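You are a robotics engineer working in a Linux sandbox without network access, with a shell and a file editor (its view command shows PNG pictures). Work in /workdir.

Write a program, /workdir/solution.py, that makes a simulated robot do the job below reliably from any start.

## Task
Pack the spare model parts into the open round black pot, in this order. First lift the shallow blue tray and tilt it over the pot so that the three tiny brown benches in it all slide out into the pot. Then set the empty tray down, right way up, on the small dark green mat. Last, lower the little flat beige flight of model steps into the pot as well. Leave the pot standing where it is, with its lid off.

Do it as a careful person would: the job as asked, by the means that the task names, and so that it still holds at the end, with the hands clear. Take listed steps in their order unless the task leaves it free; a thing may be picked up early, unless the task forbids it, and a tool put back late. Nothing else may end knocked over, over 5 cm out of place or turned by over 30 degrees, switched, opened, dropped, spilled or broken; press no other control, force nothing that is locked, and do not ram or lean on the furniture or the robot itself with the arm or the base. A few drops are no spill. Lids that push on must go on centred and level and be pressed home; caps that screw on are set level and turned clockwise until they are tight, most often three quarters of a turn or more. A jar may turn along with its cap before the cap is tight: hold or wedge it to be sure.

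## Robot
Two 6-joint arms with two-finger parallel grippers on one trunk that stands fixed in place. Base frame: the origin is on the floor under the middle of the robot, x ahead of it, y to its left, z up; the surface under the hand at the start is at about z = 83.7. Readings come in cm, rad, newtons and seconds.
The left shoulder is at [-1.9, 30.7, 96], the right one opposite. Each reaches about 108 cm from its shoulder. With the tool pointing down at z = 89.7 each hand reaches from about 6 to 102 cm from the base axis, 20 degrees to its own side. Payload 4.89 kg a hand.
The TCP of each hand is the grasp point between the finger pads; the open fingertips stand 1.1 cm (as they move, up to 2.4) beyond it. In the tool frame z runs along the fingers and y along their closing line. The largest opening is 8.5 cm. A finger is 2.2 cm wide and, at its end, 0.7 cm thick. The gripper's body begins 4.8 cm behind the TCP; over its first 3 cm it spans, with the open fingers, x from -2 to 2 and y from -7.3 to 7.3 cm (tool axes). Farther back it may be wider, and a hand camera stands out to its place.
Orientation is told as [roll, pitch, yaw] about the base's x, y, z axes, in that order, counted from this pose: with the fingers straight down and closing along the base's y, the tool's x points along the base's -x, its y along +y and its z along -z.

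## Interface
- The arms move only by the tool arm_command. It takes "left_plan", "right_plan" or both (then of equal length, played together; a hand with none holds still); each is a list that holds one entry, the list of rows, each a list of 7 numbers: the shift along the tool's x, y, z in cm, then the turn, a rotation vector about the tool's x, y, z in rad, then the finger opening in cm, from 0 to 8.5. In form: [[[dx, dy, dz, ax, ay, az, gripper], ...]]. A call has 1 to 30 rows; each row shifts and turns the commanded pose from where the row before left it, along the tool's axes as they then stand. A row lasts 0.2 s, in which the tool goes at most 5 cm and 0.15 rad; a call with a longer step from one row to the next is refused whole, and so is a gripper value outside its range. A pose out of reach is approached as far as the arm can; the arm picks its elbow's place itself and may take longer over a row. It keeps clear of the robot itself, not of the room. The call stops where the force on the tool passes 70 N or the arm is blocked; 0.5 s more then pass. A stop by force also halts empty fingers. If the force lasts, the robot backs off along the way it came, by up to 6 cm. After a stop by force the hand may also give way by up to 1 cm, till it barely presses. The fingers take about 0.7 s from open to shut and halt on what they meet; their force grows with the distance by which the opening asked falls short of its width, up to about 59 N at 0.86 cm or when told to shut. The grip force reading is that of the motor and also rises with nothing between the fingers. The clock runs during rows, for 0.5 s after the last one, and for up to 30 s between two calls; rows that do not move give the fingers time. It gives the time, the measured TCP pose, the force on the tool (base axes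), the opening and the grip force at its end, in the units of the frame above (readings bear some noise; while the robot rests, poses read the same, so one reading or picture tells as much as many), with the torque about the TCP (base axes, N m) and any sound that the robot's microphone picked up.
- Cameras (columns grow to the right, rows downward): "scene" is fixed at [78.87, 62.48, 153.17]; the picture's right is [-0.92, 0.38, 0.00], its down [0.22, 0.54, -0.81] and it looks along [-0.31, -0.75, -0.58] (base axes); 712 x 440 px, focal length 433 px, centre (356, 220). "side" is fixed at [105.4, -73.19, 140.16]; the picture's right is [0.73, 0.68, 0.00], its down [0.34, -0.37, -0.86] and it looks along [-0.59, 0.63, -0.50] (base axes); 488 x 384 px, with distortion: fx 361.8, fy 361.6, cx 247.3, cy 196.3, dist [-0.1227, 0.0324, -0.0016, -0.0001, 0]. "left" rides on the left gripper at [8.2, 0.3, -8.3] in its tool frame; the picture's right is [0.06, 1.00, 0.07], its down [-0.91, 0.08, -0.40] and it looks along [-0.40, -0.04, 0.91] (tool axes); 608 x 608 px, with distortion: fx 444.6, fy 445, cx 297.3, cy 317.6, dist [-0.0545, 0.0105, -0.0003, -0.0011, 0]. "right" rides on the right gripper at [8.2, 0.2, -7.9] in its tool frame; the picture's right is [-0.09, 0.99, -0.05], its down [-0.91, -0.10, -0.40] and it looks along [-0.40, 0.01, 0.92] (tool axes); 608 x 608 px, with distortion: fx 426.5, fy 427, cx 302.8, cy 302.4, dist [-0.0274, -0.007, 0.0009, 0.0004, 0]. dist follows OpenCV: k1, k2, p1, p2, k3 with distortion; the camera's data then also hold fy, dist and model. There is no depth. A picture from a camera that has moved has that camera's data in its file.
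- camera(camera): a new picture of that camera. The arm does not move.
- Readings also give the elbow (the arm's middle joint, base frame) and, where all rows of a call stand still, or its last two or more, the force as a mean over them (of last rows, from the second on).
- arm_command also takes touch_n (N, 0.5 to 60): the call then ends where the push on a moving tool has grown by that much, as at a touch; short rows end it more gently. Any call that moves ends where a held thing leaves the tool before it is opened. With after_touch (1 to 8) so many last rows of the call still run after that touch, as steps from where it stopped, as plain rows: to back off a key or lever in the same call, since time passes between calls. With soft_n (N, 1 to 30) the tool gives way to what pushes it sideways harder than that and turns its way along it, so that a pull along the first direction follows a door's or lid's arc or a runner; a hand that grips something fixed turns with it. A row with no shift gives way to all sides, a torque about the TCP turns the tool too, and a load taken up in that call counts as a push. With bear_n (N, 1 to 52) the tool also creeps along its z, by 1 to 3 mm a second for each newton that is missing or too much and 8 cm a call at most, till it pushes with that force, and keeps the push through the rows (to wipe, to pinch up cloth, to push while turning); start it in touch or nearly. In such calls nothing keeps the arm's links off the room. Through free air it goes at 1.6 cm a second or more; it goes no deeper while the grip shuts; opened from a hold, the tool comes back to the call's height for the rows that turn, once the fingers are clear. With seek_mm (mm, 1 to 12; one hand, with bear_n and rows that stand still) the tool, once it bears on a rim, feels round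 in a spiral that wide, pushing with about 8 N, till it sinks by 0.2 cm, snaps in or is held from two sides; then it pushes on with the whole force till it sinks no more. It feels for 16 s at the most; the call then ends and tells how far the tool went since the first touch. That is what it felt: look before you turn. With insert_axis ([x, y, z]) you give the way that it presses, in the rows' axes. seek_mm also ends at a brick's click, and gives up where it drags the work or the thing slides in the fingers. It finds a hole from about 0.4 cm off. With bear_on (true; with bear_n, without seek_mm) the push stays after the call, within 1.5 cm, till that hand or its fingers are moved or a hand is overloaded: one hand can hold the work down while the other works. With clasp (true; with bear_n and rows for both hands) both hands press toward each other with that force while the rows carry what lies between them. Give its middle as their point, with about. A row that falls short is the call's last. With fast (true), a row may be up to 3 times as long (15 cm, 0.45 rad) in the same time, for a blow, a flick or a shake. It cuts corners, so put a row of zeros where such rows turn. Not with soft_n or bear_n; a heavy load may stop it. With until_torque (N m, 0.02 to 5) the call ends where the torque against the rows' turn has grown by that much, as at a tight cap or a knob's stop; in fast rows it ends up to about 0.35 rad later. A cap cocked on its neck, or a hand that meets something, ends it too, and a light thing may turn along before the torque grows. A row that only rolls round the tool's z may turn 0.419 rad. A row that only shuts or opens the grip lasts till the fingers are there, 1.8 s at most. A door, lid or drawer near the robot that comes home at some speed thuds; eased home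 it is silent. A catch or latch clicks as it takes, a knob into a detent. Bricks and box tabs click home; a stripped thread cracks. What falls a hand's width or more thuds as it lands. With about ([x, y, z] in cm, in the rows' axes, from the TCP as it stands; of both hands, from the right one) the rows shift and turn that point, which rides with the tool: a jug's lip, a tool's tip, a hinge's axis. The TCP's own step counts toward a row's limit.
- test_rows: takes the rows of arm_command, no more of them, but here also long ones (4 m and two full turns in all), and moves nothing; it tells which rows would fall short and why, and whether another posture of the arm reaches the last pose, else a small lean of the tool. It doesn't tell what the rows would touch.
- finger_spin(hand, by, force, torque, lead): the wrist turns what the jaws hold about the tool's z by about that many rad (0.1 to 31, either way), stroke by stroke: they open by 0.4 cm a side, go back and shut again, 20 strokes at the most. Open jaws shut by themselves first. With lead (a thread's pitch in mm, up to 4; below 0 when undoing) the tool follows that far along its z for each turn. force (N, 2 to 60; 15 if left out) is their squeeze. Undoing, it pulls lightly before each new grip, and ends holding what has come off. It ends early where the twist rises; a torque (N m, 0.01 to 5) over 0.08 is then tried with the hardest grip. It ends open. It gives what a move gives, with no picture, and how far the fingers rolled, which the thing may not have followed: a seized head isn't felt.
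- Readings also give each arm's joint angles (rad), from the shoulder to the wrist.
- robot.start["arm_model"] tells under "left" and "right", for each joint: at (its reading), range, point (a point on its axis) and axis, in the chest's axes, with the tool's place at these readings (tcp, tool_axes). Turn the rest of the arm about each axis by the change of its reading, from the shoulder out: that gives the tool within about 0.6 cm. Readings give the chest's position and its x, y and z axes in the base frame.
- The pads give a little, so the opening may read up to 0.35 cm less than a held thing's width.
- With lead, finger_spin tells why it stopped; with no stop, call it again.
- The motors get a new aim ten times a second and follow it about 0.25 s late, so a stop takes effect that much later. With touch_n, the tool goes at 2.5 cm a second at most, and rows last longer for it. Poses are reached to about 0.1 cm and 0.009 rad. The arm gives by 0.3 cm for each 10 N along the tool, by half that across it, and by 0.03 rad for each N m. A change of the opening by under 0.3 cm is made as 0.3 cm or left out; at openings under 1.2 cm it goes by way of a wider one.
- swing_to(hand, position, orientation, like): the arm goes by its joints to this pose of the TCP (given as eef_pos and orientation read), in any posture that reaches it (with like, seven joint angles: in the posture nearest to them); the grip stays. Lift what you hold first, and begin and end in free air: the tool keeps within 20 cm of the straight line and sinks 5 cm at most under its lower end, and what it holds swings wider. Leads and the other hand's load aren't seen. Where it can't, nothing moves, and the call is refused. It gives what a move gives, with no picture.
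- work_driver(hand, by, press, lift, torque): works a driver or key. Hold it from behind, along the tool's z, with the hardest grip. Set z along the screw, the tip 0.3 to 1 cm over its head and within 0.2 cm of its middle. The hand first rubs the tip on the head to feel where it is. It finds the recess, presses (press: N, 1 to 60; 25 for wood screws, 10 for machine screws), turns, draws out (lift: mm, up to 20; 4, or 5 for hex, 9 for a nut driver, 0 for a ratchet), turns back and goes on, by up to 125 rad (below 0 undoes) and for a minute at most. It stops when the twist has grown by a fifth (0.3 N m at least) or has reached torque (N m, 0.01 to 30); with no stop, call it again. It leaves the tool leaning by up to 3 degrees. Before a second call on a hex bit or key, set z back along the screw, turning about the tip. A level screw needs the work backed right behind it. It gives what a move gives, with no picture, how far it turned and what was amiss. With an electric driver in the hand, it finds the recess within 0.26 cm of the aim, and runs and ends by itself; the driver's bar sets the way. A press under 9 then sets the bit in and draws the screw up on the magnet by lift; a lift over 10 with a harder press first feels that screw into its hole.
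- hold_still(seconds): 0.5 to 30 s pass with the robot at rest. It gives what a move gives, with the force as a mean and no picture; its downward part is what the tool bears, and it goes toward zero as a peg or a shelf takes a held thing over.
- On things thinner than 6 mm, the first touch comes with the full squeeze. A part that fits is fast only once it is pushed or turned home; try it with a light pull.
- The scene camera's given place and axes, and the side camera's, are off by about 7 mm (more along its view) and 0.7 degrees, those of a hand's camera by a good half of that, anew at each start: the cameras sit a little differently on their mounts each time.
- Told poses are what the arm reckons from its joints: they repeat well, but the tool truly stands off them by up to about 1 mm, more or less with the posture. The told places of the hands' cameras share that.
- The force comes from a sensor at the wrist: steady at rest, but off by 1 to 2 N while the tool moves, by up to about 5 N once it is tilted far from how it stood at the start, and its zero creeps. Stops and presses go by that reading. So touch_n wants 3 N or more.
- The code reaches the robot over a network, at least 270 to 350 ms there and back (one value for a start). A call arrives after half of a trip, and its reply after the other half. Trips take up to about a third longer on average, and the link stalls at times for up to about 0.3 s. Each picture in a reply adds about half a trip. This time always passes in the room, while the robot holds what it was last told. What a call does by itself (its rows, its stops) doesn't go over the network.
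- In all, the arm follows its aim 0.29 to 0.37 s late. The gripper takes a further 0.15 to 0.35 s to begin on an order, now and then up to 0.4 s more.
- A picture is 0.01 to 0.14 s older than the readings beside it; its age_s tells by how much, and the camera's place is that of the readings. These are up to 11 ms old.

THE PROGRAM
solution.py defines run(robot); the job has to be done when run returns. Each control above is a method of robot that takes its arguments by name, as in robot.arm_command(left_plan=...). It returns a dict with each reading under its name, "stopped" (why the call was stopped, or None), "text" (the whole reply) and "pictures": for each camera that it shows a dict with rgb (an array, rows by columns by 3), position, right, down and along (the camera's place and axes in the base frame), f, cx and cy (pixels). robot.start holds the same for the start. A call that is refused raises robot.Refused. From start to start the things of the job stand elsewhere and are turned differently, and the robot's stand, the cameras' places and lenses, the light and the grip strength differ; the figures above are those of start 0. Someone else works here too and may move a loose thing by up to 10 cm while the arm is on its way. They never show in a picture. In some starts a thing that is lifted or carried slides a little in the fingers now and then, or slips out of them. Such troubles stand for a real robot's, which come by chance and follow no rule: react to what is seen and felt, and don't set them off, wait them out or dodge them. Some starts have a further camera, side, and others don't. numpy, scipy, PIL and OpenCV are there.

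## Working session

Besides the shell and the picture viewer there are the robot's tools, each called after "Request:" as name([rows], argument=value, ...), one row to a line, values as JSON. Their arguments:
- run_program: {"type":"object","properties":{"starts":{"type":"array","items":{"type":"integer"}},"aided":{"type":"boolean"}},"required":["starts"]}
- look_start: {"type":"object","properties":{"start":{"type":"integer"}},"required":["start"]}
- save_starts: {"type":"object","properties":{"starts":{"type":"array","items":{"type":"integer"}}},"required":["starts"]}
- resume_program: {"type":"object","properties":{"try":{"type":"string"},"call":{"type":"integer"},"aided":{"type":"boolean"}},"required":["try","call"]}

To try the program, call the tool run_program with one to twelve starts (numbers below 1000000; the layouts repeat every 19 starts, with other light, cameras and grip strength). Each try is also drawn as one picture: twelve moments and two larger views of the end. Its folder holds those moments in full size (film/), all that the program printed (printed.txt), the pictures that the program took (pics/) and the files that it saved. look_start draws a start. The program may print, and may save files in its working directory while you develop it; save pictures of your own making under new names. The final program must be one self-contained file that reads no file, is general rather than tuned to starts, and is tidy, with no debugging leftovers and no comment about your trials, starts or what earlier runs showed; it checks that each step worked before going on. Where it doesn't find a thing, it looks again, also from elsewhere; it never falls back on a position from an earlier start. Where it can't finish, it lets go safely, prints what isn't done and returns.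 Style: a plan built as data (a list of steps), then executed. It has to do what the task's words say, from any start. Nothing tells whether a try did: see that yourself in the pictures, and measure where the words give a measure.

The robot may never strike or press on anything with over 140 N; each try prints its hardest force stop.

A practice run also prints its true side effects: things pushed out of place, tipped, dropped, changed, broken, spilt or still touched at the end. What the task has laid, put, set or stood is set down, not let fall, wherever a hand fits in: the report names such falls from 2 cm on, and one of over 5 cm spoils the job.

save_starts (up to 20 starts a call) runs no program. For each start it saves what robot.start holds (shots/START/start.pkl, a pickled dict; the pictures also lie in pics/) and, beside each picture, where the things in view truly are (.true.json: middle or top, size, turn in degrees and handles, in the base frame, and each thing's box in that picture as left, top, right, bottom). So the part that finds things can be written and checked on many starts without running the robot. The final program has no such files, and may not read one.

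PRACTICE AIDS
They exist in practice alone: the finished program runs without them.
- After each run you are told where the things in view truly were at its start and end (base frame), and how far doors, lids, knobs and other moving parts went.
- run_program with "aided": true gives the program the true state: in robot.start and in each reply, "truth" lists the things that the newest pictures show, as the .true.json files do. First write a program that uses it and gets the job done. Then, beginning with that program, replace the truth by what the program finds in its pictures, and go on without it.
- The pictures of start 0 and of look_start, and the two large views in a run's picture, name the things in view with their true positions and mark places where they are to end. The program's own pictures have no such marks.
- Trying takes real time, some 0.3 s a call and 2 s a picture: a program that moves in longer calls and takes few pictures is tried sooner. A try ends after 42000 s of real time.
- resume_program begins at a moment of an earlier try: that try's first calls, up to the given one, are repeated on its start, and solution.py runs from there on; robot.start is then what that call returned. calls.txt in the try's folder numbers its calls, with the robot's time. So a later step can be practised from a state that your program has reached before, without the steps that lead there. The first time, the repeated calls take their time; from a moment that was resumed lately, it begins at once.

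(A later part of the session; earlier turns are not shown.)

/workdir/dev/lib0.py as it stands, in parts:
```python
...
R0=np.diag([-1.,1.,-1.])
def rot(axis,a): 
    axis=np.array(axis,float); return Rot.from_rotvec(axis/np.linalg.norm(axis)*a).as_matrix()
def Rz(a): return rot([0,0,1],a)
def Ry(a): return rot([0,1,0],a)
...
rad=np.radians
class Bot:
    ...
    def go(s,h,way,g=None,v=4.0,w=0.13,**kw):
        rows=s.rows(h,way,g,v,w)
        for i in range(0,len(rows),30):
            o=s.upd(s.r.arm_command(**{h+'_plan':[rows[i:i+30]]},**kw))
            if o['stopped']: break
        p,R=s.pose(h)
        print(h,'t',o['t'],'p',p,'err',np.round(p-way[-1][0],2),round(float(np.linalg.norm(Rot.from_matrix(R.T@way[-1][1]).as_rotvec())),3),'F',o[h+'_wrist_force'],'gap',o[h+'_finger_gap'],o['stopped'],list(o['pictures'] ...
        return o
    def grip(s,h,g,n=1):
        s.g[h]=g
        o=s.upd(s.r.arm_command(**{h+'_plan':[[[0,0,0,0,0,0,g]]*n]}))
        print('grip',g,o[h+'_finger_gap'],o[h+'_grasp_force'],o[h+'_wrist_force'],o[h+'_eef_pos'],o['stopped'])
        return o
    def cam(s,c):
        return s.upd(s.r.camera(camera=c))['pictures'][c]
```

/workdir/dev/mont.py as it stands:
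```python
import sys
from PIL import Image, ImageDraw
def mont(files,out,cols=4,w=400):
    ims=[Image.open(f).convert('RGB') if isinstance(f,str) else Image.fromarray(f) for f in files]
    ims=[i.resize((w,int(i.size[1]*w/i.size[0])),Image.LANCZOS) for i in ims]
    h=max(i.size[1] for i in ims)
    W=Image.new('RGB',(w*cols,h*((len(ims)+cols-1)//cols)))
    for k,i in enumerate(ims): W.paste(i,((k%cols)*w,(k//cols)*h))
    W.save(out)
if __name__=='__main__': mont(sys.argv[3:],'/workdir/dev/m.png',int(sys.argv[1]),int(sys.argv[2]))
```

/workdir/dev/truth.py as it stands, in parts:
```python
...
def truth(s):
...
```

View /workdir/dev/m.png

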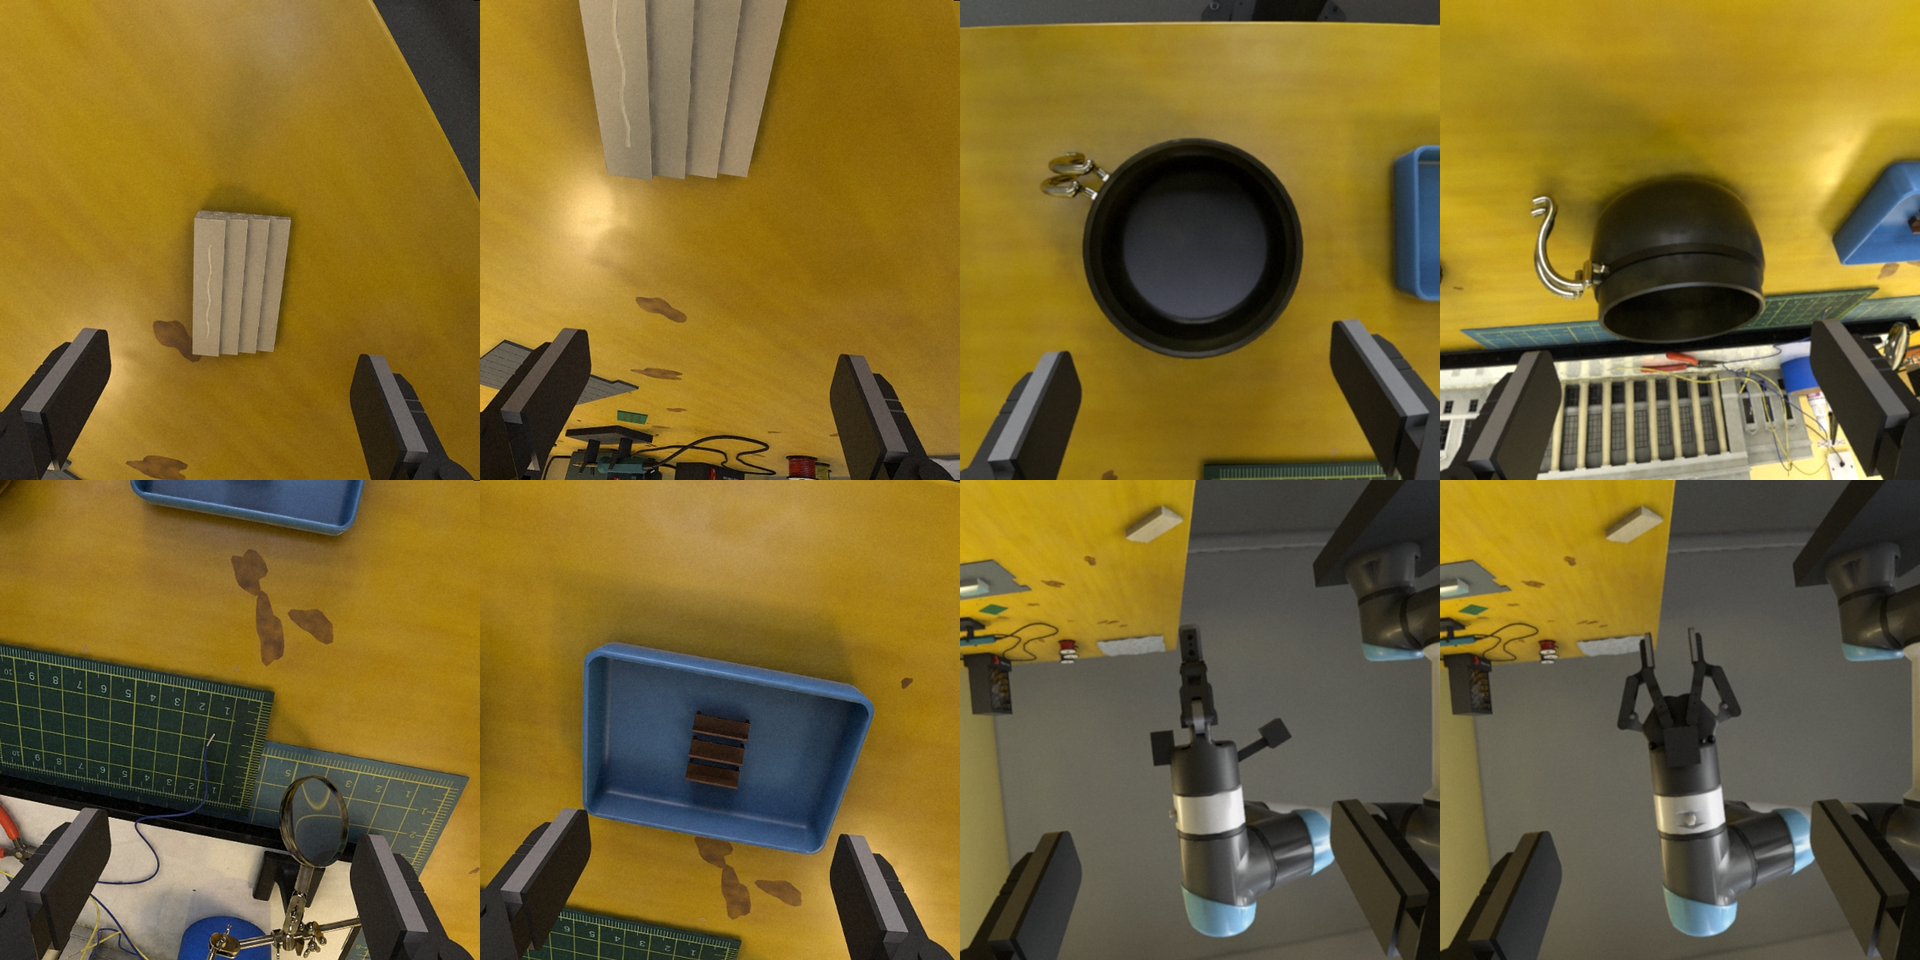

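```bash
cd /workdir; cat > dev/cam0.py <<'E'
import json,numpy as np,cv2
from PIL import Image
def load(f):
    p=json.load(open(f[:-4]+'.json')); p['rgb']=np.array(Image.open(f).convert('RGB')); return p
def proj(p,X):
    X=np.asarray(X,float); A=np.array([p['right'],p['down'],p['along']]); c=(X-p['position'])@A.T
    x,y=c[...,0]/c[...,2],c[...,1]/c[...,2]
    k1,k2,p1,p2,k3=p.get('dist',[0]*5); r=x*x+y*y; k=1+k1*r+k2*r*r+k3*r**3
    xd=x*k+2*p1*x*y+p2*(r+2*x*x); yd=y*k+p1*(r+2*y*y)+2*p2*x*y
    return np.stack([p['cx']+p['f']*xd,p['cy']+p.get('fy',p['f'])*yd],-1)
def rect(p,o,u,v,ur,vr,s=30,grid=1):
    a,b=np.meshgrid(np.arange(ur[0]*s,ur[1]*s)/s,np.arange(vr[0]*s,vr[1]*s)/s)
    X=np.array(o)+a[...,None]*np.array(u)+b[...,None]*np.array(v)
    m=proj(p,X).astype(np.float32); im=cv2.remap(p['rgb'],m[...,0],m[...,1],cv2.INTER_CUBIC)
    im=(255*(im/255.)**0.55).astype(np.uint8)
    if grid:
      for i in range(ur[0],ur[1]):
        for j in range(vr[0],vr[1]):
            cv2.circle(im,((i-ur[0])*s,(j-vr[0])*s),2 if (i%5==0 and j%5==0) else 1,(255,0,0) if (i%5==0 or j%5==0) else (0,255,255),-1)
      cv2.circle(im,(-ur[0]*s,-vr[0]*s),5,(0,255,0),1)
    return im
E
python3 - <<'E'
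import sys; sys.path.insert(0,'dev')
from cam0 import *
d='runs/002_start0/pics/'
a=rect(load(d+'022_right.png'),[50.01,4.96,103.75],[-1,0,0],[0,0,-1],(-7,13),(-20,4),28)
b=rect(load(d+'024_right.png'),[50.01,4.96,103.75],[-1,0,0],[0,0,-1],(-8,8),(-20,4),28)
c=rect(load(d+'009_right.png'),[58.9,-30.1,90.6],[0,1,0],[1,0,0],(-11,7),(-7,7),28)
p=load(d+'011_right.png')
e=rect(p,[58.9,-30.1,83.7],[0,1,0],[0,0,-1],(-11,7),(-9,1),28)
Image.fromarray(np.hstack([a,b,np.vstack([c,e])])).save('dev/m.png')
E
```

```text
(no output)
```

View /workdir/dev/m.png

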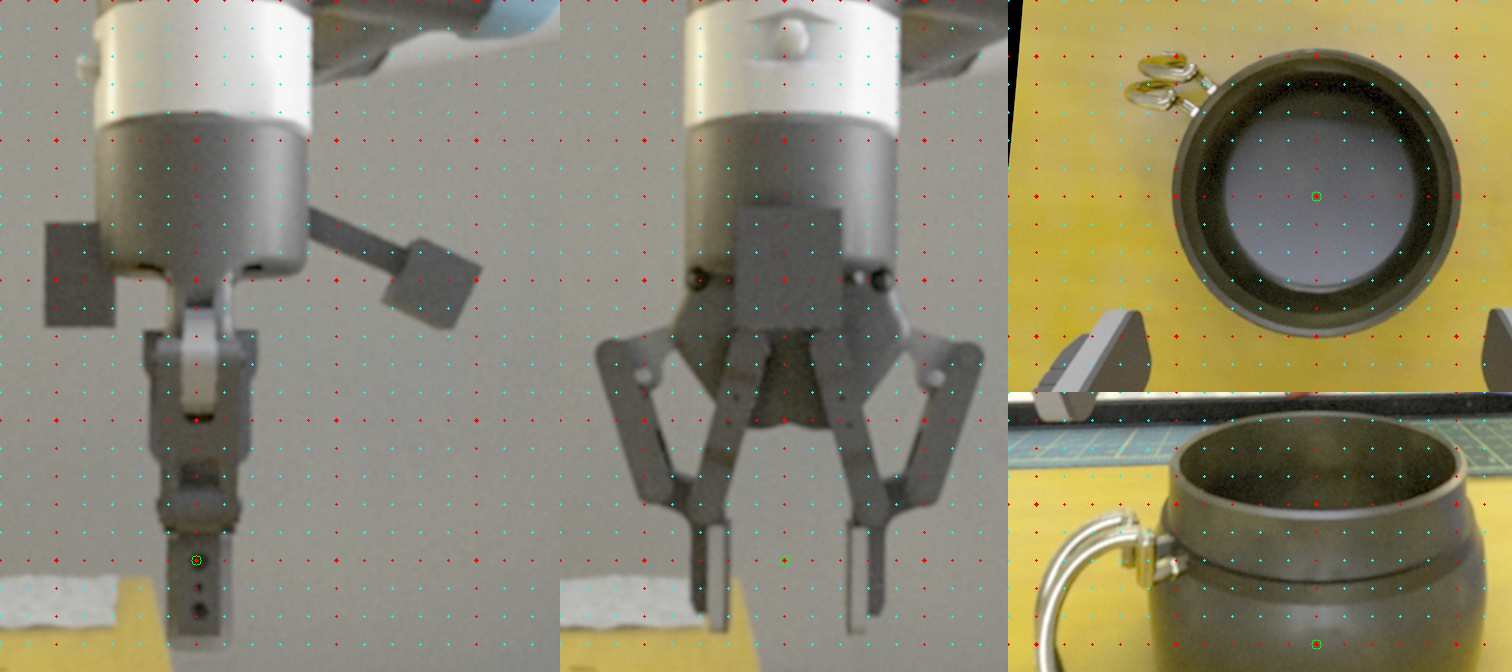

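```bash
cd /workdir; cat dev/lib0.py - > solution.py <<'E'
def run(robot):
    b=Bot(robot)
    def T(k): return b.truth[k]
    def show(tag):
        b.cam('left')
        t=T('parts tray'); print(tag,'tray',t['centre'],t['yaw'],t['tilt'],'B',[x['centre'] for x in b.truth['benches']],b.last['left_torque'])
    psi=rad(55)
    def grasp():
        t=T('parts tray'); Y=Rz(rad(t['yaw']+90)); z=t['foot_top_z'][0]
        c=np.array([*t['centre'][:2],z]); L,W,H=t['size']
        R=Y@Ry(-psi)@R0
        corner=c+Y@[0,L/2-0.15,0.75]
        return corner-R@[-1.1,0,2.4],R,c,Y,(L,W,H)
    p,R,c,Y,(L,W,H)=grasp(); z=c[2]
    b.go('right',[([45,-55,z+40],R0)])
    b.go('left',[(p+[0,0,12],R)],g=2.2); show('pre')
    p,R,c,Y,_=grasp()
    b.go('left',[(p+[0,0,3.5],R)]); show('pre2')
    p,R,c,Y,_=grasp()
    b.go('left',[(p+[0,0,3.5],R)])
    b.go('left',[(p,R)],touch_n=5,v=0.5)
    b.grip('left',0); show('gripped')
    b.go('left',[(p+[0,0,10],R)],v=1.5); show('lifted')
    b.cam('scene')
    pot=T('airbrush cleaning pot'); 
    pc=np.array([*pot['centre'][:2],z])+Rz(rad(pot['yaw']))@[0,(pot['size'][1]-pot['size'][0])/2,0]; ph=pot['size'][2]
    print('pot',pc,ph)
    lip=R.T@(c+Y@[W/2-0.4,-L/2+0.4,H]-p)
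    be=rad(-45); d=Y@[np.cos(be),np.sin(be),0]; a=np.cross([0,0,1],d)
    head=np.arctan2(pc[1]-42,pc[0]-6)+rad(20)
    def pose(th):
        Q=rot(a,rad(th))@R
        Q=Rz(head-np.arctan2(Q[1,2],Q[0,2]))@Q
        hz=np.interp(th,[0,45,90,140],[H+2,H+0.5,0,0])
        return pc+[0,0,ph+hz]-Q@lip,Q
    b.go('left',[pose(0)],v=2,w=0.08); show('0')
    last=0
    for th in (30,45,60,80,100,110,115,120,125,130,135):
        b.go('left',[pose(t) for t in np.arange(last+2.5,th+.1,2.5)]); last=th; show(str(th)); print(b.last['left_joint angles'],[l for l in b.last['text'].split('\n') if 'sound' in l or 'heard' in l])
    b.cam('scene'); b.cam('side')
    b.go('left',[pose(t) for t in np.arange(130,-1,-5)]); show('back')
    m=T('small craft mat'); Ym=Rz(rad(m['yaw']+90)); cm=np.array([*m['centre'][:2],m['foot_top_z'][1]])
    D=Ym@Y.T; q=cm+D@(p-c); Q=D@R
    b.go('left',[(q+[0,0,10],Q),(q+[0,0,1.5],Q)])
    b.go('left',[(q+[0,0,-0.5],Q)],touch_n=3,v=0.15); show('down')
    b.grip('left',2.0)
    b.go('left',[(q+[0,0,4],Q),(q+[-5,0,15],Q)],v=2); show('end')
E
```

```text
(no output)
```

Request:
run_program(starts=[0], aided=true)

```text
start 0: the program ran to its end; ended at 67 s after 47 calls; force stops 0; side effects: none; picture: runs/003_start0/film.png
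truly, at the start (base frame, cm): parts tray middle [59.6, -10.3, 85.0], turned -96.0 degrees; airbrush cleaning pot middle [57.3, -31.3, 87.1], turned -55.0 degrees; model waiting bench middle [58.2, -10.2, 84.7], turned -96.0 degrees; model waiting bench middle [61.1, -10.5, 84.7], turned -96.0 degrees; model waiting bench middle [59.6, -10.3, 84.7], turned -96.0 degrees; small craft mat middle [80.2, -19.9, 84.0], turned -96.0 degrees; model entrance steps middle [60.0, 21.0, 84.3], turned -137.0 degrees; cleaning pot lid middle [57.8, -53.5, 88.3], turned -96.0 degrees
truly, at the end (base frame, cm): parts tray middle [80.4, -20.2, 85.4], turned -95.0 degrees; airbrush cleaning pot middle [57.3, -31.3, 87.1], turned -55.0 degrees; model waiting bench middle [56.7, -28.9, 84.5], turned 25.0 degrees; model waiting bench middle [60.5, -29.7, 84.3], turned 89.0 degrees; small craft mat middle [80.2, -19.9, 84.0], turned -96.0 degrees; model entrance steps middle [60.0, 21.0, 84.3], turned -137.0 degrees; magnifier middle [83.5, -4.1, 89.4], turned to -0.4 degrees (shut -5.0, open 95.0); clip wing nut middle [90.9, -9.8, 93.5], turned to 0.0 degrees (shut -180.0, open 90.0); magnifier wing nut middle [89.1, -5.1, 92.6], turned to 0.0 degrees (shut -180.0, open 90.0); clip arm middle [92.5, -11.0, 96.1], turned to -0.0 degrees (shut -60.0, open 60.0); wired light strip middle [93.7, -12.0, 98.8], turned -103.0 degrees; crocodile clip middle [93.5, -11.4, 96.8], turned to -0.1 degrees (shut 0.0, open 26.0); blue strip lead middle [90.5, -17.4, 88.5]; stand cross bar middle [91.8, -3.6, 91.5], turned to -0.0 degrees (shut -60.0, open 60.0); helping-hands stand middle [91.7, -4.8, 89.0], turned -97.0 degrees; yellow strip lead middle [92.3, -25.1, 92.5]
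truly, parts that move: magnifier turns from -5 (shut) to 95 (open) degrees: -0.2 at the start, -0.4 to -0.2 on the way, -0.4 at the end; magnifier wing nut turns from -180 (shut) to 90 (open) degrees: 0 at the start, 0 to 0 on the way, 0 at the end; clip wing nut turns from -180 (shut) to 90 (open) degrees: 0 at the start, 0 to 0 on the way, 0 at the end; spare clamp pin turns from -50 (shut) to 50 (open) degrees: -0 at the start, -0 to -0 on the way, -0 at the end; stand cross bar turns from -60 (shut) to 60 (open) degrees: -0 at the start, -0 to -0 on the way, -0 at the end; spare-clamp wing nut turns from -180 (shut) to 90 (open) degrees: 0 at the start, 0 to 0 on the way, 0 at the end; clip arm turns from -60 (shut) to 60 (open) degrees: -0 at the start, -0 to -0 on the way, -0 at the end; bar wing nut turns from -180 (shut) to 90 (open) degrees: 0 at the start, 0 to 0 on the way, 0 at the end
.7], [61.4, -31.3, 93.3], [61.3, -30.3, 93.4]] [0.07, 0.08, -0.07]
[0.93, 0.871, 0.0, 1.236, 3.302, 1.892, -2.231] []
left t 38.1 p [ 54.5  -34.69 103.79] err [-0.06 -0.02 -0.01] 0.007 F [0.6, -0.9, 0.7] gap 0.32 None []
115 tray [58.4, -31.6, 98.5] 70.0 115 B [[56.7, -28.9, 84.5], [56.1, -30.9, 84.8], [60.5, -29.7, 84.3]] [0.18, 0.18, -0.01]
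[0.948, 0.89, 0.0, 1.264, 3.417, 1.908, -2.306] []
left t 40.0 p [ 53.42 -34.63 103.32] err [ 0.05  0.03 -0.03] 0.004 F [1.2, -1.3, -0.2] gap 0.32 None []
120 tray [57.8, -31.6, 98.4] 66.0 120 B [[56.7, -28.9, 84.5], [56.4, -31.0, 84.5], [60.5, -29.7, 84.3]] [0.11, 0.06, -0.01]
[0.963, 0.923, 0.0, 1.272, 3.54, 1.936, -2.381] []
left t 41.9 p [ 52.19 -34.66 102.78] err [-0.05 -0.01 -0.02] 0.007 F [1.3, -0.9, 0.0] gap 0.32 None []
125 tray [57.0, -31.6, 98.3] 63.0 125 B [[56.7, -28.9, 84.5], [56.4, -31.0, 84.5], [60.5, -29.7, 84.3]] [0.12, 0.1, -0.06]
[0.983, 0.956, 0.0, 1.272, 3.641, 1.967, -2.457] []
left t 43.8 p [ 51.27 -34.61 102.19] err [0.1  0.03 0.04] 0.007 F [1.5, -0.8, -0.3] gap 0.32 None []
130 tray [56.4, -31.7, 98.1] 59.0 130 B [[56.7, -28.9, 84.5], [56.4, -31.0, 84.5], [60.5, -29.7, 84.3]] [0.09, 0.04, -0.09]
[0.991, 0.995, 0.0, 1.269, 3.749, 1.969, -2.527] []
left t 45.7 p [ 50.16 -34.6  101.4 ] err [-0.03  0.05 -0.02] 0.004 F [1.2, -0.5, 0.1] gap 0.32 None []
135 tray [55.7, -31.6, 97.8] 56.0 135 B [[56.7, -28.9, 84.5], [56.4, -31.0, 84.5], [60.5, -29.7, 84.3]] [0.11, 0.04, -0.1]
[1.007, 1.044, 0.0, 1.248, 3.859, 1.986, -2.616] []
left t 56.2 p [ 60.23 -15.66  93.88] err [-0.15  0.    0.05] 0.005 F [0.9, -0.1, 0.3] gap 0.32 None []
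back tray [58.8, -22.5, 92.4] -123.0 0 B [[56.7, -28.9, 84.5], [56.4, -31.0, 84.5], [60.5, -29.7, 84.3]] [0.1, 0.16, -0.08]
left t 59.4 p [ 78.41 -13.11  86.87] err [0.11 0.   0.04] 0.006 F [0.5, 0.3, 1.4] gap 0.32 None []
left t 60.9 p [ 78.4  -13.1   86.85] err [0.1  0.01 2.02] 0.006 F [0.9, -0.1, 2.1] gap 0.32 stopped in row 4 (left hand): the force on the tool changed by as much as was asked; the commanded pose now lies on the row's line, as far along as the tool got []
down tray [80.3, -19.8, 85.4] -96.0 0 B [[56.7, -28.9, 84.5], [56.4, -31.0, 84.5], [60.5, -29.7, 84.3]] [0.02, 0.23, -0.01]
grip 2.0 2.0 0.1 [0.5, 0.1, 1.4] [78.39, -13.1, 86.85] None
left t 65.9 p [ 73.4  -13.14 100.26] err [ 0.1  -0.03 -0.07] 0.01 F [0.1, 0.4, -0.6] gap 2.0 None []
end tray [80.4, -20.2, 85.4] -95.0 0 B [[56.7, -28.9, 84.5], [56.4, -31.0, 84.5], [60.5, -29.7, 84.3]] [-0.01, -0.02, -0.09]
```

```bash
cd /workdir; head -36 runs/003_start0/printed.txt | cut -c1-170; python3 dev/mont.py 5 360 $(ls runs/003_start0/pics/*.png | grep -v 000_ | sed -n '1p;2p;4p;5p;8p;11p;13p;18p;19p;22p')
```

```text
right t 1.9 p [ 44.97 -55.04 123.76] err [-0.03 -0.04  0.06] 0.002 F [0.7, -0.2, 0.1] gap 8.52 None []
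left t 4.5 p [57.64 -3.43 97.01] err [-0.06  0.08  0.08] 0.003 F [0.0, 0.2, 0.2] gap 2.16 None []
pre tray [59.6, -10.3, 85.0] -96.0 0 B [[58.2, -10.2, 84.7], [61.1, -10.5, 84.7], [59.6, -10.3, 84.7]] [0.02, 0.08, -0.05]
left t 6.6 p [57.77 -3.55 88.32] err [ 0.07 -0.04 -0.11] 0.008 F [0.7, 0.9, 0.3] gap 2.16 None []
pre2 tray [59.6, -10.3, 85.0] -96.0 0 B [[58.2, -10.2, 84.7], [61.1, -10.5, 84.7], [59.6, -10.3, 84.7]] [-0.03, 0.14, -0.15]
left t 8.3 p [57.68 -3.52 88.43] err [-0.02 -0.01  0.  ] 0.004 F [0.4, 0.7, 0.3] gap 2.16 None []
left t 10.6 p [57.71 -3.5  86.4 ] err [0.01 0.01 1.47] 0.003 F [0.9, 0.2, 2.3] gap 2.16 stopped in row 7 (left hand): the force on the tool changed by as much as was aske
grip 0 0.32 53.5 [0.2, 0.8, 1.7] [57.7, -3.5, 86.41] None
gripped tray [59.6, -10.2, 85.0] -96.0 0 B [[58.2, -10.0, 84.7], [61.0, -10.3, 84.7], [59.6, -10.1, 84.7]] [-0.02, 0.23, -0.13]
left t 15.0 p [57.72 -3.48 94.89] err [ 0.02  0.03 -0.04] 0.008 F [0.4, 0.1, -0.8] gap 0.32 None []
lifted tray [59.6, -10.2, 93.4] -96.0 0 B [[58.2, -10.0, 93.1], [61.1, -10.2, 93.1], [59.7, -10.1, 93.1]] [0.05, 0.05, -0.04]
pot [ 58.93830409 -30.15284713  83.7       ] 6.9
left t 18.4 p [ 60.36 -15.75  93.9 ] err [-0.02 -0.09  0.07] 0.006 F [-0.1, -0.3, -0.2] gap 0.32 None []
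0 tray [59.0, -22.5, 92.3] -124.0 0 B [[57.8, -21.6, 92.0], [60.2, -23.2, 92.0], [59.0, -22.4, 92.0]] [0.12, 0.05, 0.0]
left t 22.3 p [ 65.99 -18.72  99.83] err [-0.03  0.01 -0.14] 0.006 F [0.4, 0.0, -0.4] gap 0.32 None []
30 tray [62.1, -22.7, 95.4] -153.0 30 B [[59.4, -26.6, 92.5], [61.5, -27.0, 92.5], [60.6, -26.8, 92.6]] [0.04, 0.09, -0.07]
[0.642, 0.663, 0.0, 1.349, 2.676, 1.599, -0.569] []
left t 25.0 p [ 68.48 -23.42 102.68] err [0.05 0.03 0.1 ] 0.007 F [-0.6, 1.1, 0.8] gap 0.32 None []
45 tray [64.2, -24.8, 97.0] -178.0 45 B [[60.9, -26.8, 93.1], [62.7, -28.0, 93.2], [61.9, -27.4, 93.2]] [-0.04, 0.05, -0.07]
[0.672, 0.768, 0.0, 1.063, 2.45, 1.614, -0.97] []
left t 27.7 p [ 67.99 -28.71 103.98] err [-0.03 -0.01 -0.06] 0.005 F [-0.1, 0.5, 0.3] gap 0.32 None []
60 tray [64.8, -27.6, 97.7] 153.0 60 B [[61.9, -27.6, 93.0], [63.2, -29.3, 93.0], [62.6, -28.5, 93.1]] [0.0, 0.09, -0.06]
[0.731, 0.857, 0.0, 0.888, 2.402, 1.663, -1.363] []
left t 30.8 p [ 63.9  -33.06 104.79] err [0.08 0.   0.02] 0.003 F [0.3, -0.5, 0.2] gap 0.32 None []
80 tray [63.4, -30.2, 98.1] 117.0 80 B [[62.2, -28.8, 92.9], [62.8, -30.6, 92.8], [62.5, -29.7, 92.9]] [0.11, 0.12, -0.02]
[0.815, 0.859, 0.0, 0.972, 2.653, 1.74, -1.772] []
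left t 33.9 p [ 58.32 -34.49 104.56] err [-0.1   0.01  0.01] 0.004 F [0.5, -0.3, 0.1] gap 0.32 None []
100 tray [60.5, -31.3, 98.4] 88.0 100 B [[61.4, -29.5, 93.3], [61.7, -31.1, 92.9], [61.6, -30.1, 93.0]] [0.11, 0.13, -0.05]
[0.897, 0.846, 0.0, 1.171, 3.075, 1.845, -2.079] []
left t 36.3 p [ 55.84 -34.65 104.21] err [0.04 0.   0.05] 0.001 F [0.5, -0.3, -0.3] gap 0.32 None []
110 tray [59.2, -31.5, 98.6] 76.0 110 B [[61.1, -29.7, 93.7], [61.4, -31.3, 93.3], [61.3, -30.3, 93.4]] [0.07, 0.08, -0.07]
[0.93, 0.871, 0.0, 1.236, 3.302, 1.892, -2.231] []
left t 38.1 p [ 54.5  -34.69 103.79] err [-0.06 -0.02 -0.01] 0.007 F [0.6, -0.9, 0.7] gap 0.32 None []
115 tray [58.4, -31.6, 98.5] 70.0 115 B [[56.7, -28.9, 84.5], [56.1, -30.9, 84.8], [60.5, -29.7, 84.3]] [0.18, 0.18, -0.01]
[0.948, 0.89, 0.0, 1.264, 3.417, 1.908, -2.306] []
left t 40.0 p [ 53.42 -34.63 103.32] err [ 0.05  0.03 -0.03] 0.004 F [1.2, -1.3, -0.2] gap 0.32 None []
```

View /workdir/dev/m.png

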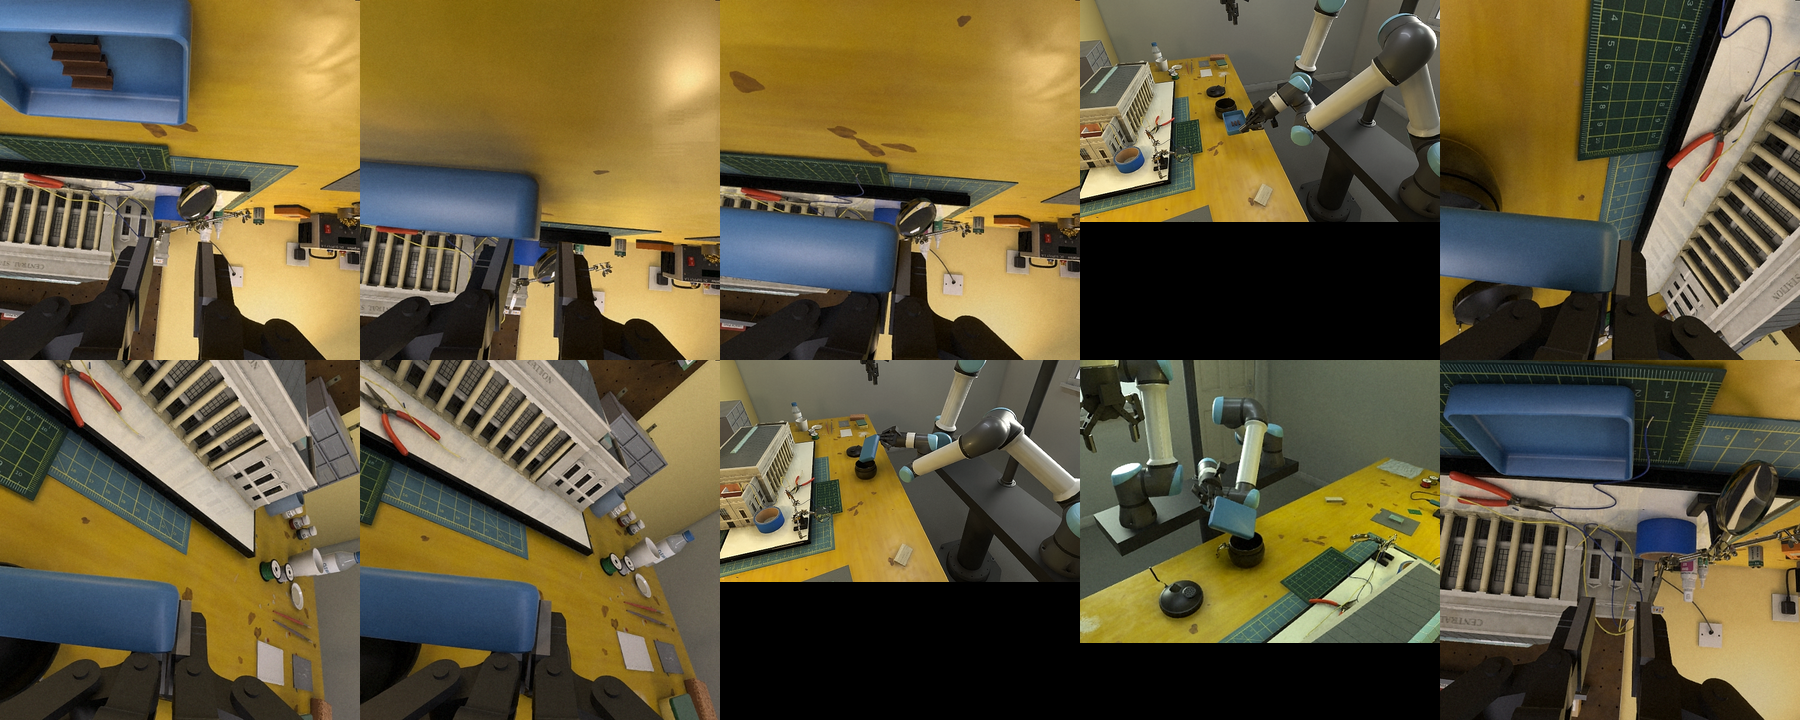

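```bash
cd /workdir; cat dev/lib0.py - > solution.py <<'E'
def run(robot):
    b=Bot(robot)
    def T(k): return b.truth[k]
    def show(tag):
        b.cam('left')
        t=T('model entrance steps'); print('##',tag,'steps',t['centre'],t['yaw'],t['tilt'],t['foot_top_z'],'pot',T('airbrush cleaning pot')['centre'])
    def grasp():
        t=T('model entrance steps'); y=(t['yaw']+90+30)%180-90-30; Y=Rz(rad(y)); z=t['foot_top_z'][0]
        return np.array([*t['centre'][:2],z]),Y,t['size']
    off=1.8; lam=rad(15)
    c,Y,S=grasp(); z=c[2]
    b.go('right',[([45,-55,z+40],R0)])
    b.go('left',[(c+[0,0,10],Y@R0)],g=S[1]+1.2); show('pre')
    c,Y,S=grasp()
    b.go('left',[(c+Y@[off,0,5],Y@R0)]); show('pre')
    c,Y,S=grasp()
    b.go('left',[(c+Y@[off,0,5],Y@R0),(c+Y@[off,0,2.8],Y@R0)],v=1)
    b.go('left',[(c+Y@[off,0,1.3],Y@R0)],v=0.1,touch_n=3)
    p,R=b.pose('left'); print('## touch height',p[2]-z)
    b.go('left',[(p+[0,0,0.25],Y@R0)])
    b.grip('left',S[1]-0.6); show('gripped')
    b.go('left',[(p+[0,0,12],Y@R0)],v=2); show('lifted')
    pot=T('airbrush cleaning pot'); 
    pc=np.array([*pot['centre'][:2],z])+Rz(rad(pot['yaw']))@[0,(pot['size'][1]-pot['size'][0])/2,0]; ph=pot['size'][2]
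    for lam in (0,rad(15)):
        Q=Rz(rad(-40))@Ry(-lam)@R0
        q=pc-Q@[off,0,1.7]; q[2]=z
        b.go('left',[(q+[0,0,ph+6],Q)],v=2); show('over')
        b.go('left',[(q+[0,0,ph],Q)],v=0.5,touch_n=3)
        b.go('left',[(q+[0,0,2.5],Q)],v=0.2,touch_n=3); show('in')
        print('## tcp under rim',z+ph-b.pose('left')[0][2],'table',z)
        if lam==0: b.go('left',[(q+[0,0,ph+6],Q)],v=1)
    b.cam('scene')
    p,R=b.pose('left')
    b.go('left',[(p+[0,0,0.3],Q)])
    b.grip('left',S[1]+0.5,3); show('open')
    b.go('left',[(p+[0,0,12],Q)],v=1); show('out')
E
cat > dev/pr.sh <<'E'
for d in $(ls -d /workdir/runs/* | tail -$1); do echo == $d; grep -E "$2" $d/printed.txt | cut -c1-${3:-200}; done
E
```

```text
(no output)
```

Request:
run_program(starts=[6,17], aided=true)

```text
start 6: the program ran to its end; ended at 55 s after 29 calls; force stops 0; side effects: model entrance steps was let fall 2 cm into its place; picture: runs/004_start6/film.png
truly, at the start (base frame, cm): parts tray middle [54.7, 4.5, 84.5], turned -84.0 degrees; airbrush cleaning pot middle [50.3, -14.1, 86.7], turned -87.0 degrees; model waiting bench middle [53.2, 4.3, 84.1], turned -84.0 degrees; model waiting bench middle [56.2, 4.7, 84.1], turned -84.0 degrees; model waiting bench middle [54.7, 4.5, 84.1], turned -84.0 degrees; small craft mat middle [77.6, -0.8, 83.5], turned -84.0 degrees; model entrance steps middle [49.0, 34.0, 83.8], turned 153.0 degrees
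truly, at the end (base frame, cm): parts tray middle [54.7, 4.5, 84.5], turned -84.0 degrees; airbrush cleaning pot middle [50.3, -14.1, 86.7], turned -87.0 degrees; model waiting bench middle [53.2, 4.3, 84.1], turned -84.0 degrees; model waiting bench middle [56.2, 4.7, 84.1], turned -84.0 degrees; model waiting bench middle [54.7, 4.5, 84.1], turned -84.0 degrees; small craft mat middle [77.6, -0.8, 83.5], turned -84.0 degrees; model entrance steps middle [52.5, -14.2, 84.2], turned 133.0 degrees; cleaning pot lid middle [62.1, -39.9, 87.9], turned -84.0 degrees; pliers handle middle [88.3, -9.6, 86.1], turned to 34.0 degrees (shut 0.0, open 50.0); yellow strip lead middle [90.8, -2.8, 91.7]; magnifier middle [77.6, 16.0, 89.0], turned to -0.2 degrees (shut -5.0, open 95.0); blue strip lead middle [88.1, 4.2, 88.0]; long-nose pliers middle [92.4, -9.9, 86.1], turned 69.0 degrees; clip arm middle [88.3, 10.8, 96.0], turned to -0.0 degrees (shut -60.0, open 60.0); wired light strip middle [89.7, 10.1, 98.7], turned -91.0 degrees
truly, parts that move: magnifier turns from -5 (shut) to 95 (open) degrees: -0.2 at the start, -0.2 to -0.2 on the way, -0.2 at the end; spare clamp pin turns from -50 (shut) to 50 (open) degrees: -0 at the start, -0 to -0 on the way, -0 at the end; spare-clamp wing nut turns from -180 (shut) to 90 (open) degrees: -0 at the start, -0 to -0 on the way, -0 at the end; magnifier wing nut turns from -180 (shut) to 90 (open) degrees: 0 at the start, 0 to 0 on the way, 0 at the end; stand cross bar turns from -60 (shut) to 60 (open) degrees: 0 at the start, 0 to 0 on the way, 0 at the end; clip arm turns from -60 (shut) to 60 (open) degrees: -0 at the start, -0 to -0 on the way, -0 at the end; pliers handle turns from 0 (shut) to 50 (open) degrees: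 34 at the start, 34 to 34 on the way, 34 at the end
d in row 10 (left hand): the force on the tool changed by as much as was asked; the commanded pose now lies on the row's line, as far along as the tool got []
## touch height 2.0400000000000063
left t 14.7 p [50.62 33.12 85.44] err [-0.01  0.    0.05] 0.001 F [0.2, 0.2, 0.0] gap 5.53 None []
grip 3.6999999999999997 4.28 38.2 [0.1, -0.1, 0.1] [50.62, 33.12, 85.45] None
## gripped steps [49.0, 34.0, 83.8] 153.0 0 [83.1, 84.4] pot [50.3, -14.1, 86.7]
left t 19.8 p [50.56 33.12 97.16] err [-0.07  0.    0.02] 0.001 F [0.0, 0.1, -0.4] gap 4.28 None []
## lifted steps [48.9, 34.0, 95.4] 153.0 0 [94.8, 96.1] pot [50.3, -14.1, 86.7]
left t 26.3 p [ 53.53 -15.16  96.32] err [-0.2  -0.01  0.02] 0.007 F [0.2, 0.6, -0.2] gap 4.28 None []
## over steps [52.1, -14.0, 94.6] 139.0 0 [94.0, 95.3] pot [50.3, -14.1, 86.7]
left t 30.5 p [ 53.79 -15.17  90.33] err [ 0.06 -0.02  0.03] 0.002 F [0.3, 0.7, 0.3] gap 4.28 None []
left t 33.8 p [ 53.78 -15.16  88.49] err [ 0.05 -0.01  2.89] 0.002 F [0.3, 1.1, 0.5] gap 4.28 stopped in row 12 (left hand): the force on the tool changed by as much as was asked; the commanded pose now lies on the row's line, as far along as the tool got []
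## in steps [52.3, -14.0, 86.8] 139.0 0 [86.2, 87.4] pot [50.3, -14.1, 86.7]
## tcp under rim 1.8100000000000023 table 83.1
left t 37.0 p [ 53.69 -15.11  96.36] err [-0.04  0.04  0.06] 0.002 F [0.0, 0.4, -0.5] gap 4.28 None []
left t 38.6 p [ 53.39 -14.79  96.28] err [ 0.05  0.04 -0.02] 0.005 F [0.8, -0.9, -1.2] gap 4.28 None []
## over steps [52.3, -14.0, 94.2] 140.0 15 [92.6, 95.7] pot [50.3, -14.1, 86.7]
left t 42.5 p [ 53.41 -14.82  90.28] err [ 0.07  0.01 -0.02] 0.005 F [0.1, -0.6, -1.1] gap 4.28 None []
left t 45.8 p [ 53.38 -14.84  88.45] err [ 0.04 -0.01  2.85] 0.006 F [0.7, -0.5, 0.2] gap 4.28 stopped in row 12 (left hand): the force on the tool changed by as much as was asked; the commanded pose now lies on the row's line, as far along as the tool got []
## in steps [52.3, -14.0, 86.3] 139.0 15 [84.7, 87.9] pot [50.3, -14.1, 86.7]
## tcp under rim 1.8499999999999943 table 83.1
left t 48.1 p [ 53.38 -14.83  88.75] err [0.   0.01 0.  ] 0.005 F [0.3, -0.8, -1.5] gap 4.28 None []
grip 4.8 4.77 0.0 [0.6, -0.5, -1.3] [53.4, -14.84, 88.79] None
## open steps [52.5, -14.2, 84.2] 133.0 0 [83.6, 84.8] pot [50.3, -14.1, 86.7]
left t 53.9 p [ 53.34 -14.77 100.42] err [-0.04  0.07 -0.03] 0.006 F [0.2, -0.6, -1.6] gap 4.77 None []
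## out steps [52.5, -14.2, 84.2] 133.0 0 [83.6, 84.8] pot [50.3, -14.1, 86.7]

start 17: the program ran to its end; ended at 51 s after 29 calls; force stops 0; side effects: none; picture: runs/004_start17/film.png
truly, at the start (base frame, cm): parts tray middle [59.1, 4.6, 78.8], turned -88.0 degrees; airbrush cleaning pot middle [63.5, -16.6, 80.7], turned 128.0 degrees; model waiting bench middle [57.8, 4.5, 78.5], turned -88.0 degrees; model waiting bench middle [60.4, 4.6, 78.5], turned -88.0 degrees; model waiting bench middle [59.1, 4.6, 78.5], turned -88.0 degrees; small craft mat middle [78.9, -1.4, 77.9], turned -88.0 degrees; model entrance steps middle [59.2, 32.3, 78.1], turned 101.0 degrees; cleaning pot lid middle [63.1, -34.8, 81.8], turned -88.0 degrees; magnifier middle [79.8, 13.4, 82.9], turned to -0.2 degrees (shut -5.0, open 95.0); magnifier wing nut middle [85.1, 13.2, 85.7], turned to 0.0 degrees (shut -180.0, open 90.0); wired light strip middle [90.1, 7.5, 91.4], turned -94.0 degrees; clip arm middle [88.9, 8.3, 89.0], turned to -0.0 degrees (shut -60.0, open 60.0); clip wing nut middle [87.3, 9.2, 86.6], turned to 0.0 degrees (shut -180.0, open 90.0); spare-clamp wing nut middle [86.1, 21.5, 83.5], turned to 0.0 degrees (shut -180.0, open 90.0); spare clamp pin middle [85.1, 21.5, 82.5], turned to -0.0 degrees (shut -50.0, open 50.0); stand cross bar middle [87.3, 14.8, 84.8], turned to 0.0 degrees (shut -60.0, open 60.0)
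truly, at the end (base frame, cm): parts tray middle [59.1, 4.6, 78.8], turned -88.0 degrees; airbrush cleaning pot middle [63.5, -16.7, 80.7], turned 128.0 degrees; model waiting bench middle [57.8, 4.5, 78.5], turned -88.0 degrees; model waiting bench middle [60.4, 4.6, 78.5], turned -88.0 degrees; model waiting bench middle [59.1, 4.6, 78.5], turned -88.0 degrees; small craft mat middle [78.9, -1.4, 77.9], turned -88.0 degrees; model entrance steps middle [62.3, -17.9, 78.5], turned 139.0 degrees; cleaning pot lid middle [63.1, -34.8, 81.8], turned -88.0 degrees; pliers handle middle [87.8, -9.7, 80.3], turned to 34.0 degrees (shut 0.0, open 50.0); yellow strip lead middle [90.0, -3.8, 85.3]; long-nose pliers middle [91.3, -10.2, 80.3], turned 65.0 degrees; blue strip lead middle [88.1, 2.2, 82.0]; insulation snippet middle [94.5, -10.0, 80.0], turned -156.0 degrees; clip arm middle [88.9, 8.3, 89.0], turned to -0.0 degrees (shut -60.0, open 60.0); wired light strip middle [90.1, 7.5, 91.4], turned -94.0 degrees; magnifier middle [79.8, 13.4, 82.9], turned to -0.2 degrees (shut -5.0, open 95.0)
truly, parts that move: magnifier turns from -5 (shut) to 95 (open) degrees: -0.2 at the start, -0.2 to -0.2 on the way, -0.2 at the end; magnifier wing nut turns from -180 (shut) to 90 (open) degrees: 0 at the start, 0 to 0 on the way, 0 at the end; clip arm turns from -60 (shut) to 60 (open) degrees: -0 at the start, -0 to -0 on the way, -0 at the end; clip wing nut turns from -180 (shut) to 90 (open) degrees: 0 at the start, 0 to 0 on the way, 0 at the end; spare-clamp wing nut turns from -180 (shut) to 90 (open) degrees: 0 at the start, 0 to 0 on the way, 0 at the end; spare clamp pin turns from -50 (shut) to 50 (open) degrees: -0 at the start, -0 to -0 on the way, -0 at the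 end; stand cross bar turns from -60 (shut) to 60 (open) degrees: 0 at the start, 0 to 0 on the way, 0 at the end; crocodile clip turns from 0 (shut) to 26 (open) degrees: -0.1 at the start, -0.1 to -0.1 on the way, -0.1 at the end
1 (left hand): the force on the tool changed by as much as was asked; the commanded pose now lies on the row's line, as far along as the tool got []
## touch height 2.1200000000000045
left t 13.9 p [59.56 30.53 79.9 ] err [-0.01  0.   -0.07] 0.009 F [-0.3, -0.3, 0.2] gap 5.03 None []
grip 3.1999999999999997 3.77 40.5 [-0.8, -0.7, 0.5] [59.54, 30.52, 79.91] None
## gripped steps [59.2, 32.3, 78.1] 101.0 0 [77.6, 78.7] pot [63.5, -16.6, 80.7]
left t 18.3 p [59.61 30.52 91.77] err [ 0.04 -0.01  0.05] 0.005 F [-0.4, 0.4, -0.5] gap 3.77 None []
## lifted steps [59.2, 32.3, 90.0] 101.0 0 [89.4, 90.5] pot [63.5, -16.6, 80.7]
left t 24.7 p [ 63.53 -18.84  89.58] err [ 0.11  0.06 -0.32] 0.009 F [0.4, -0.4, 0.3] gap 3.77 None []
## over steps [62.0, -17.6, 87.7] 140.0 2 [87.1, 88.3] pot [63.5, -16.6, 80.7]
left t 28.6 p [ 63.43 -18.92  83.96] err [ 0.01 -0.02  0.06] 0.007 F [-0.1, 0.0, 0.1] gap 3.77 None []
left t 31.7 p [ 63.46 -18.94  82.33] err [ 0.04 -0.04  2.23] 0.008 F [-0.2, -0.9, 0.4] gap 3.77 stopped in row 12 (left hand): the force on the tool changed by as much as was asked; the commanded pose now lies on the row's line, as far along as the tool got []
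## in steps [62.0, -17.8, 80.4] 140.0 2 [79.8, 81.1] pot [63.5, -16.7, 80.7]
## tcp under rim 1.5699999999999932 table 77.6
left t 34.7 p [ 63.39 -18.93  90.  ] err [-0.03 -0.03  0.1 ] 0.006 F [0.1, -0.5, -0.4] gap 3.77 None []
left t 36.3 p [ 63.04 -18.57  89.82] err [ 0.    0.   -0.08] 0.004 F [-0.2, 0.1, -0.8] gap 3.77 None []
## over steps [62.0, -17.7, 87.5] 140.0 16 [86.0, 89.0] pot [63.5, -16.7, 80.7]
left t 40.1 p [ 63.02 -18.58  83.89] err [-0.02 -0.01 -0.01] 0.005 F [0.2, -0.3, -0.4] gap 3.77 None []
left t 43.2 p [ 63.02 -18.59  82.17] err [-0.02 -0.02  2.07] 0.007 F [0.0, 0.2, 1.2] gap 3.77 stopped in row 11 (left hand): the force on the tool changed by as much as was asked; the commanded pose now lies on the row's line, as far along as the tool got []
## in steps [61.9, -17.7, 79.9] 140.0 16 [78.4, 81.3] pot [63.5, -16.7, 80.7]
## tcp under rim 1.7299999999999898 table 77.6
left t 45.3 p [ 63.02 -18.6   82.48] err [ 0.   -0.01  0.01] 0.004 F [0.0, -0.1, -0.9] gap 3.77 None []
grip 4.3 4.35 0.1 [0.0, -0.3, -0.9] [63.02, -18.6, 82.49] None
## open steps [62.3, -17.9, 78.5] 139.0 0 [78.0, 79.1] pot [63.5, -16.7, 80.7]
left t 50.9 p [ 63.   -18.55  94.12] err [-0.02  0.04 -0.05] 0.004 F [0.6, -0.4, -1.0] gap 4.35 None []
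## out steps [62.3, -17.9, 78.5] 139.0 0 [78.0, 79.1] pot [63.5, -16.7, 80.7]
```

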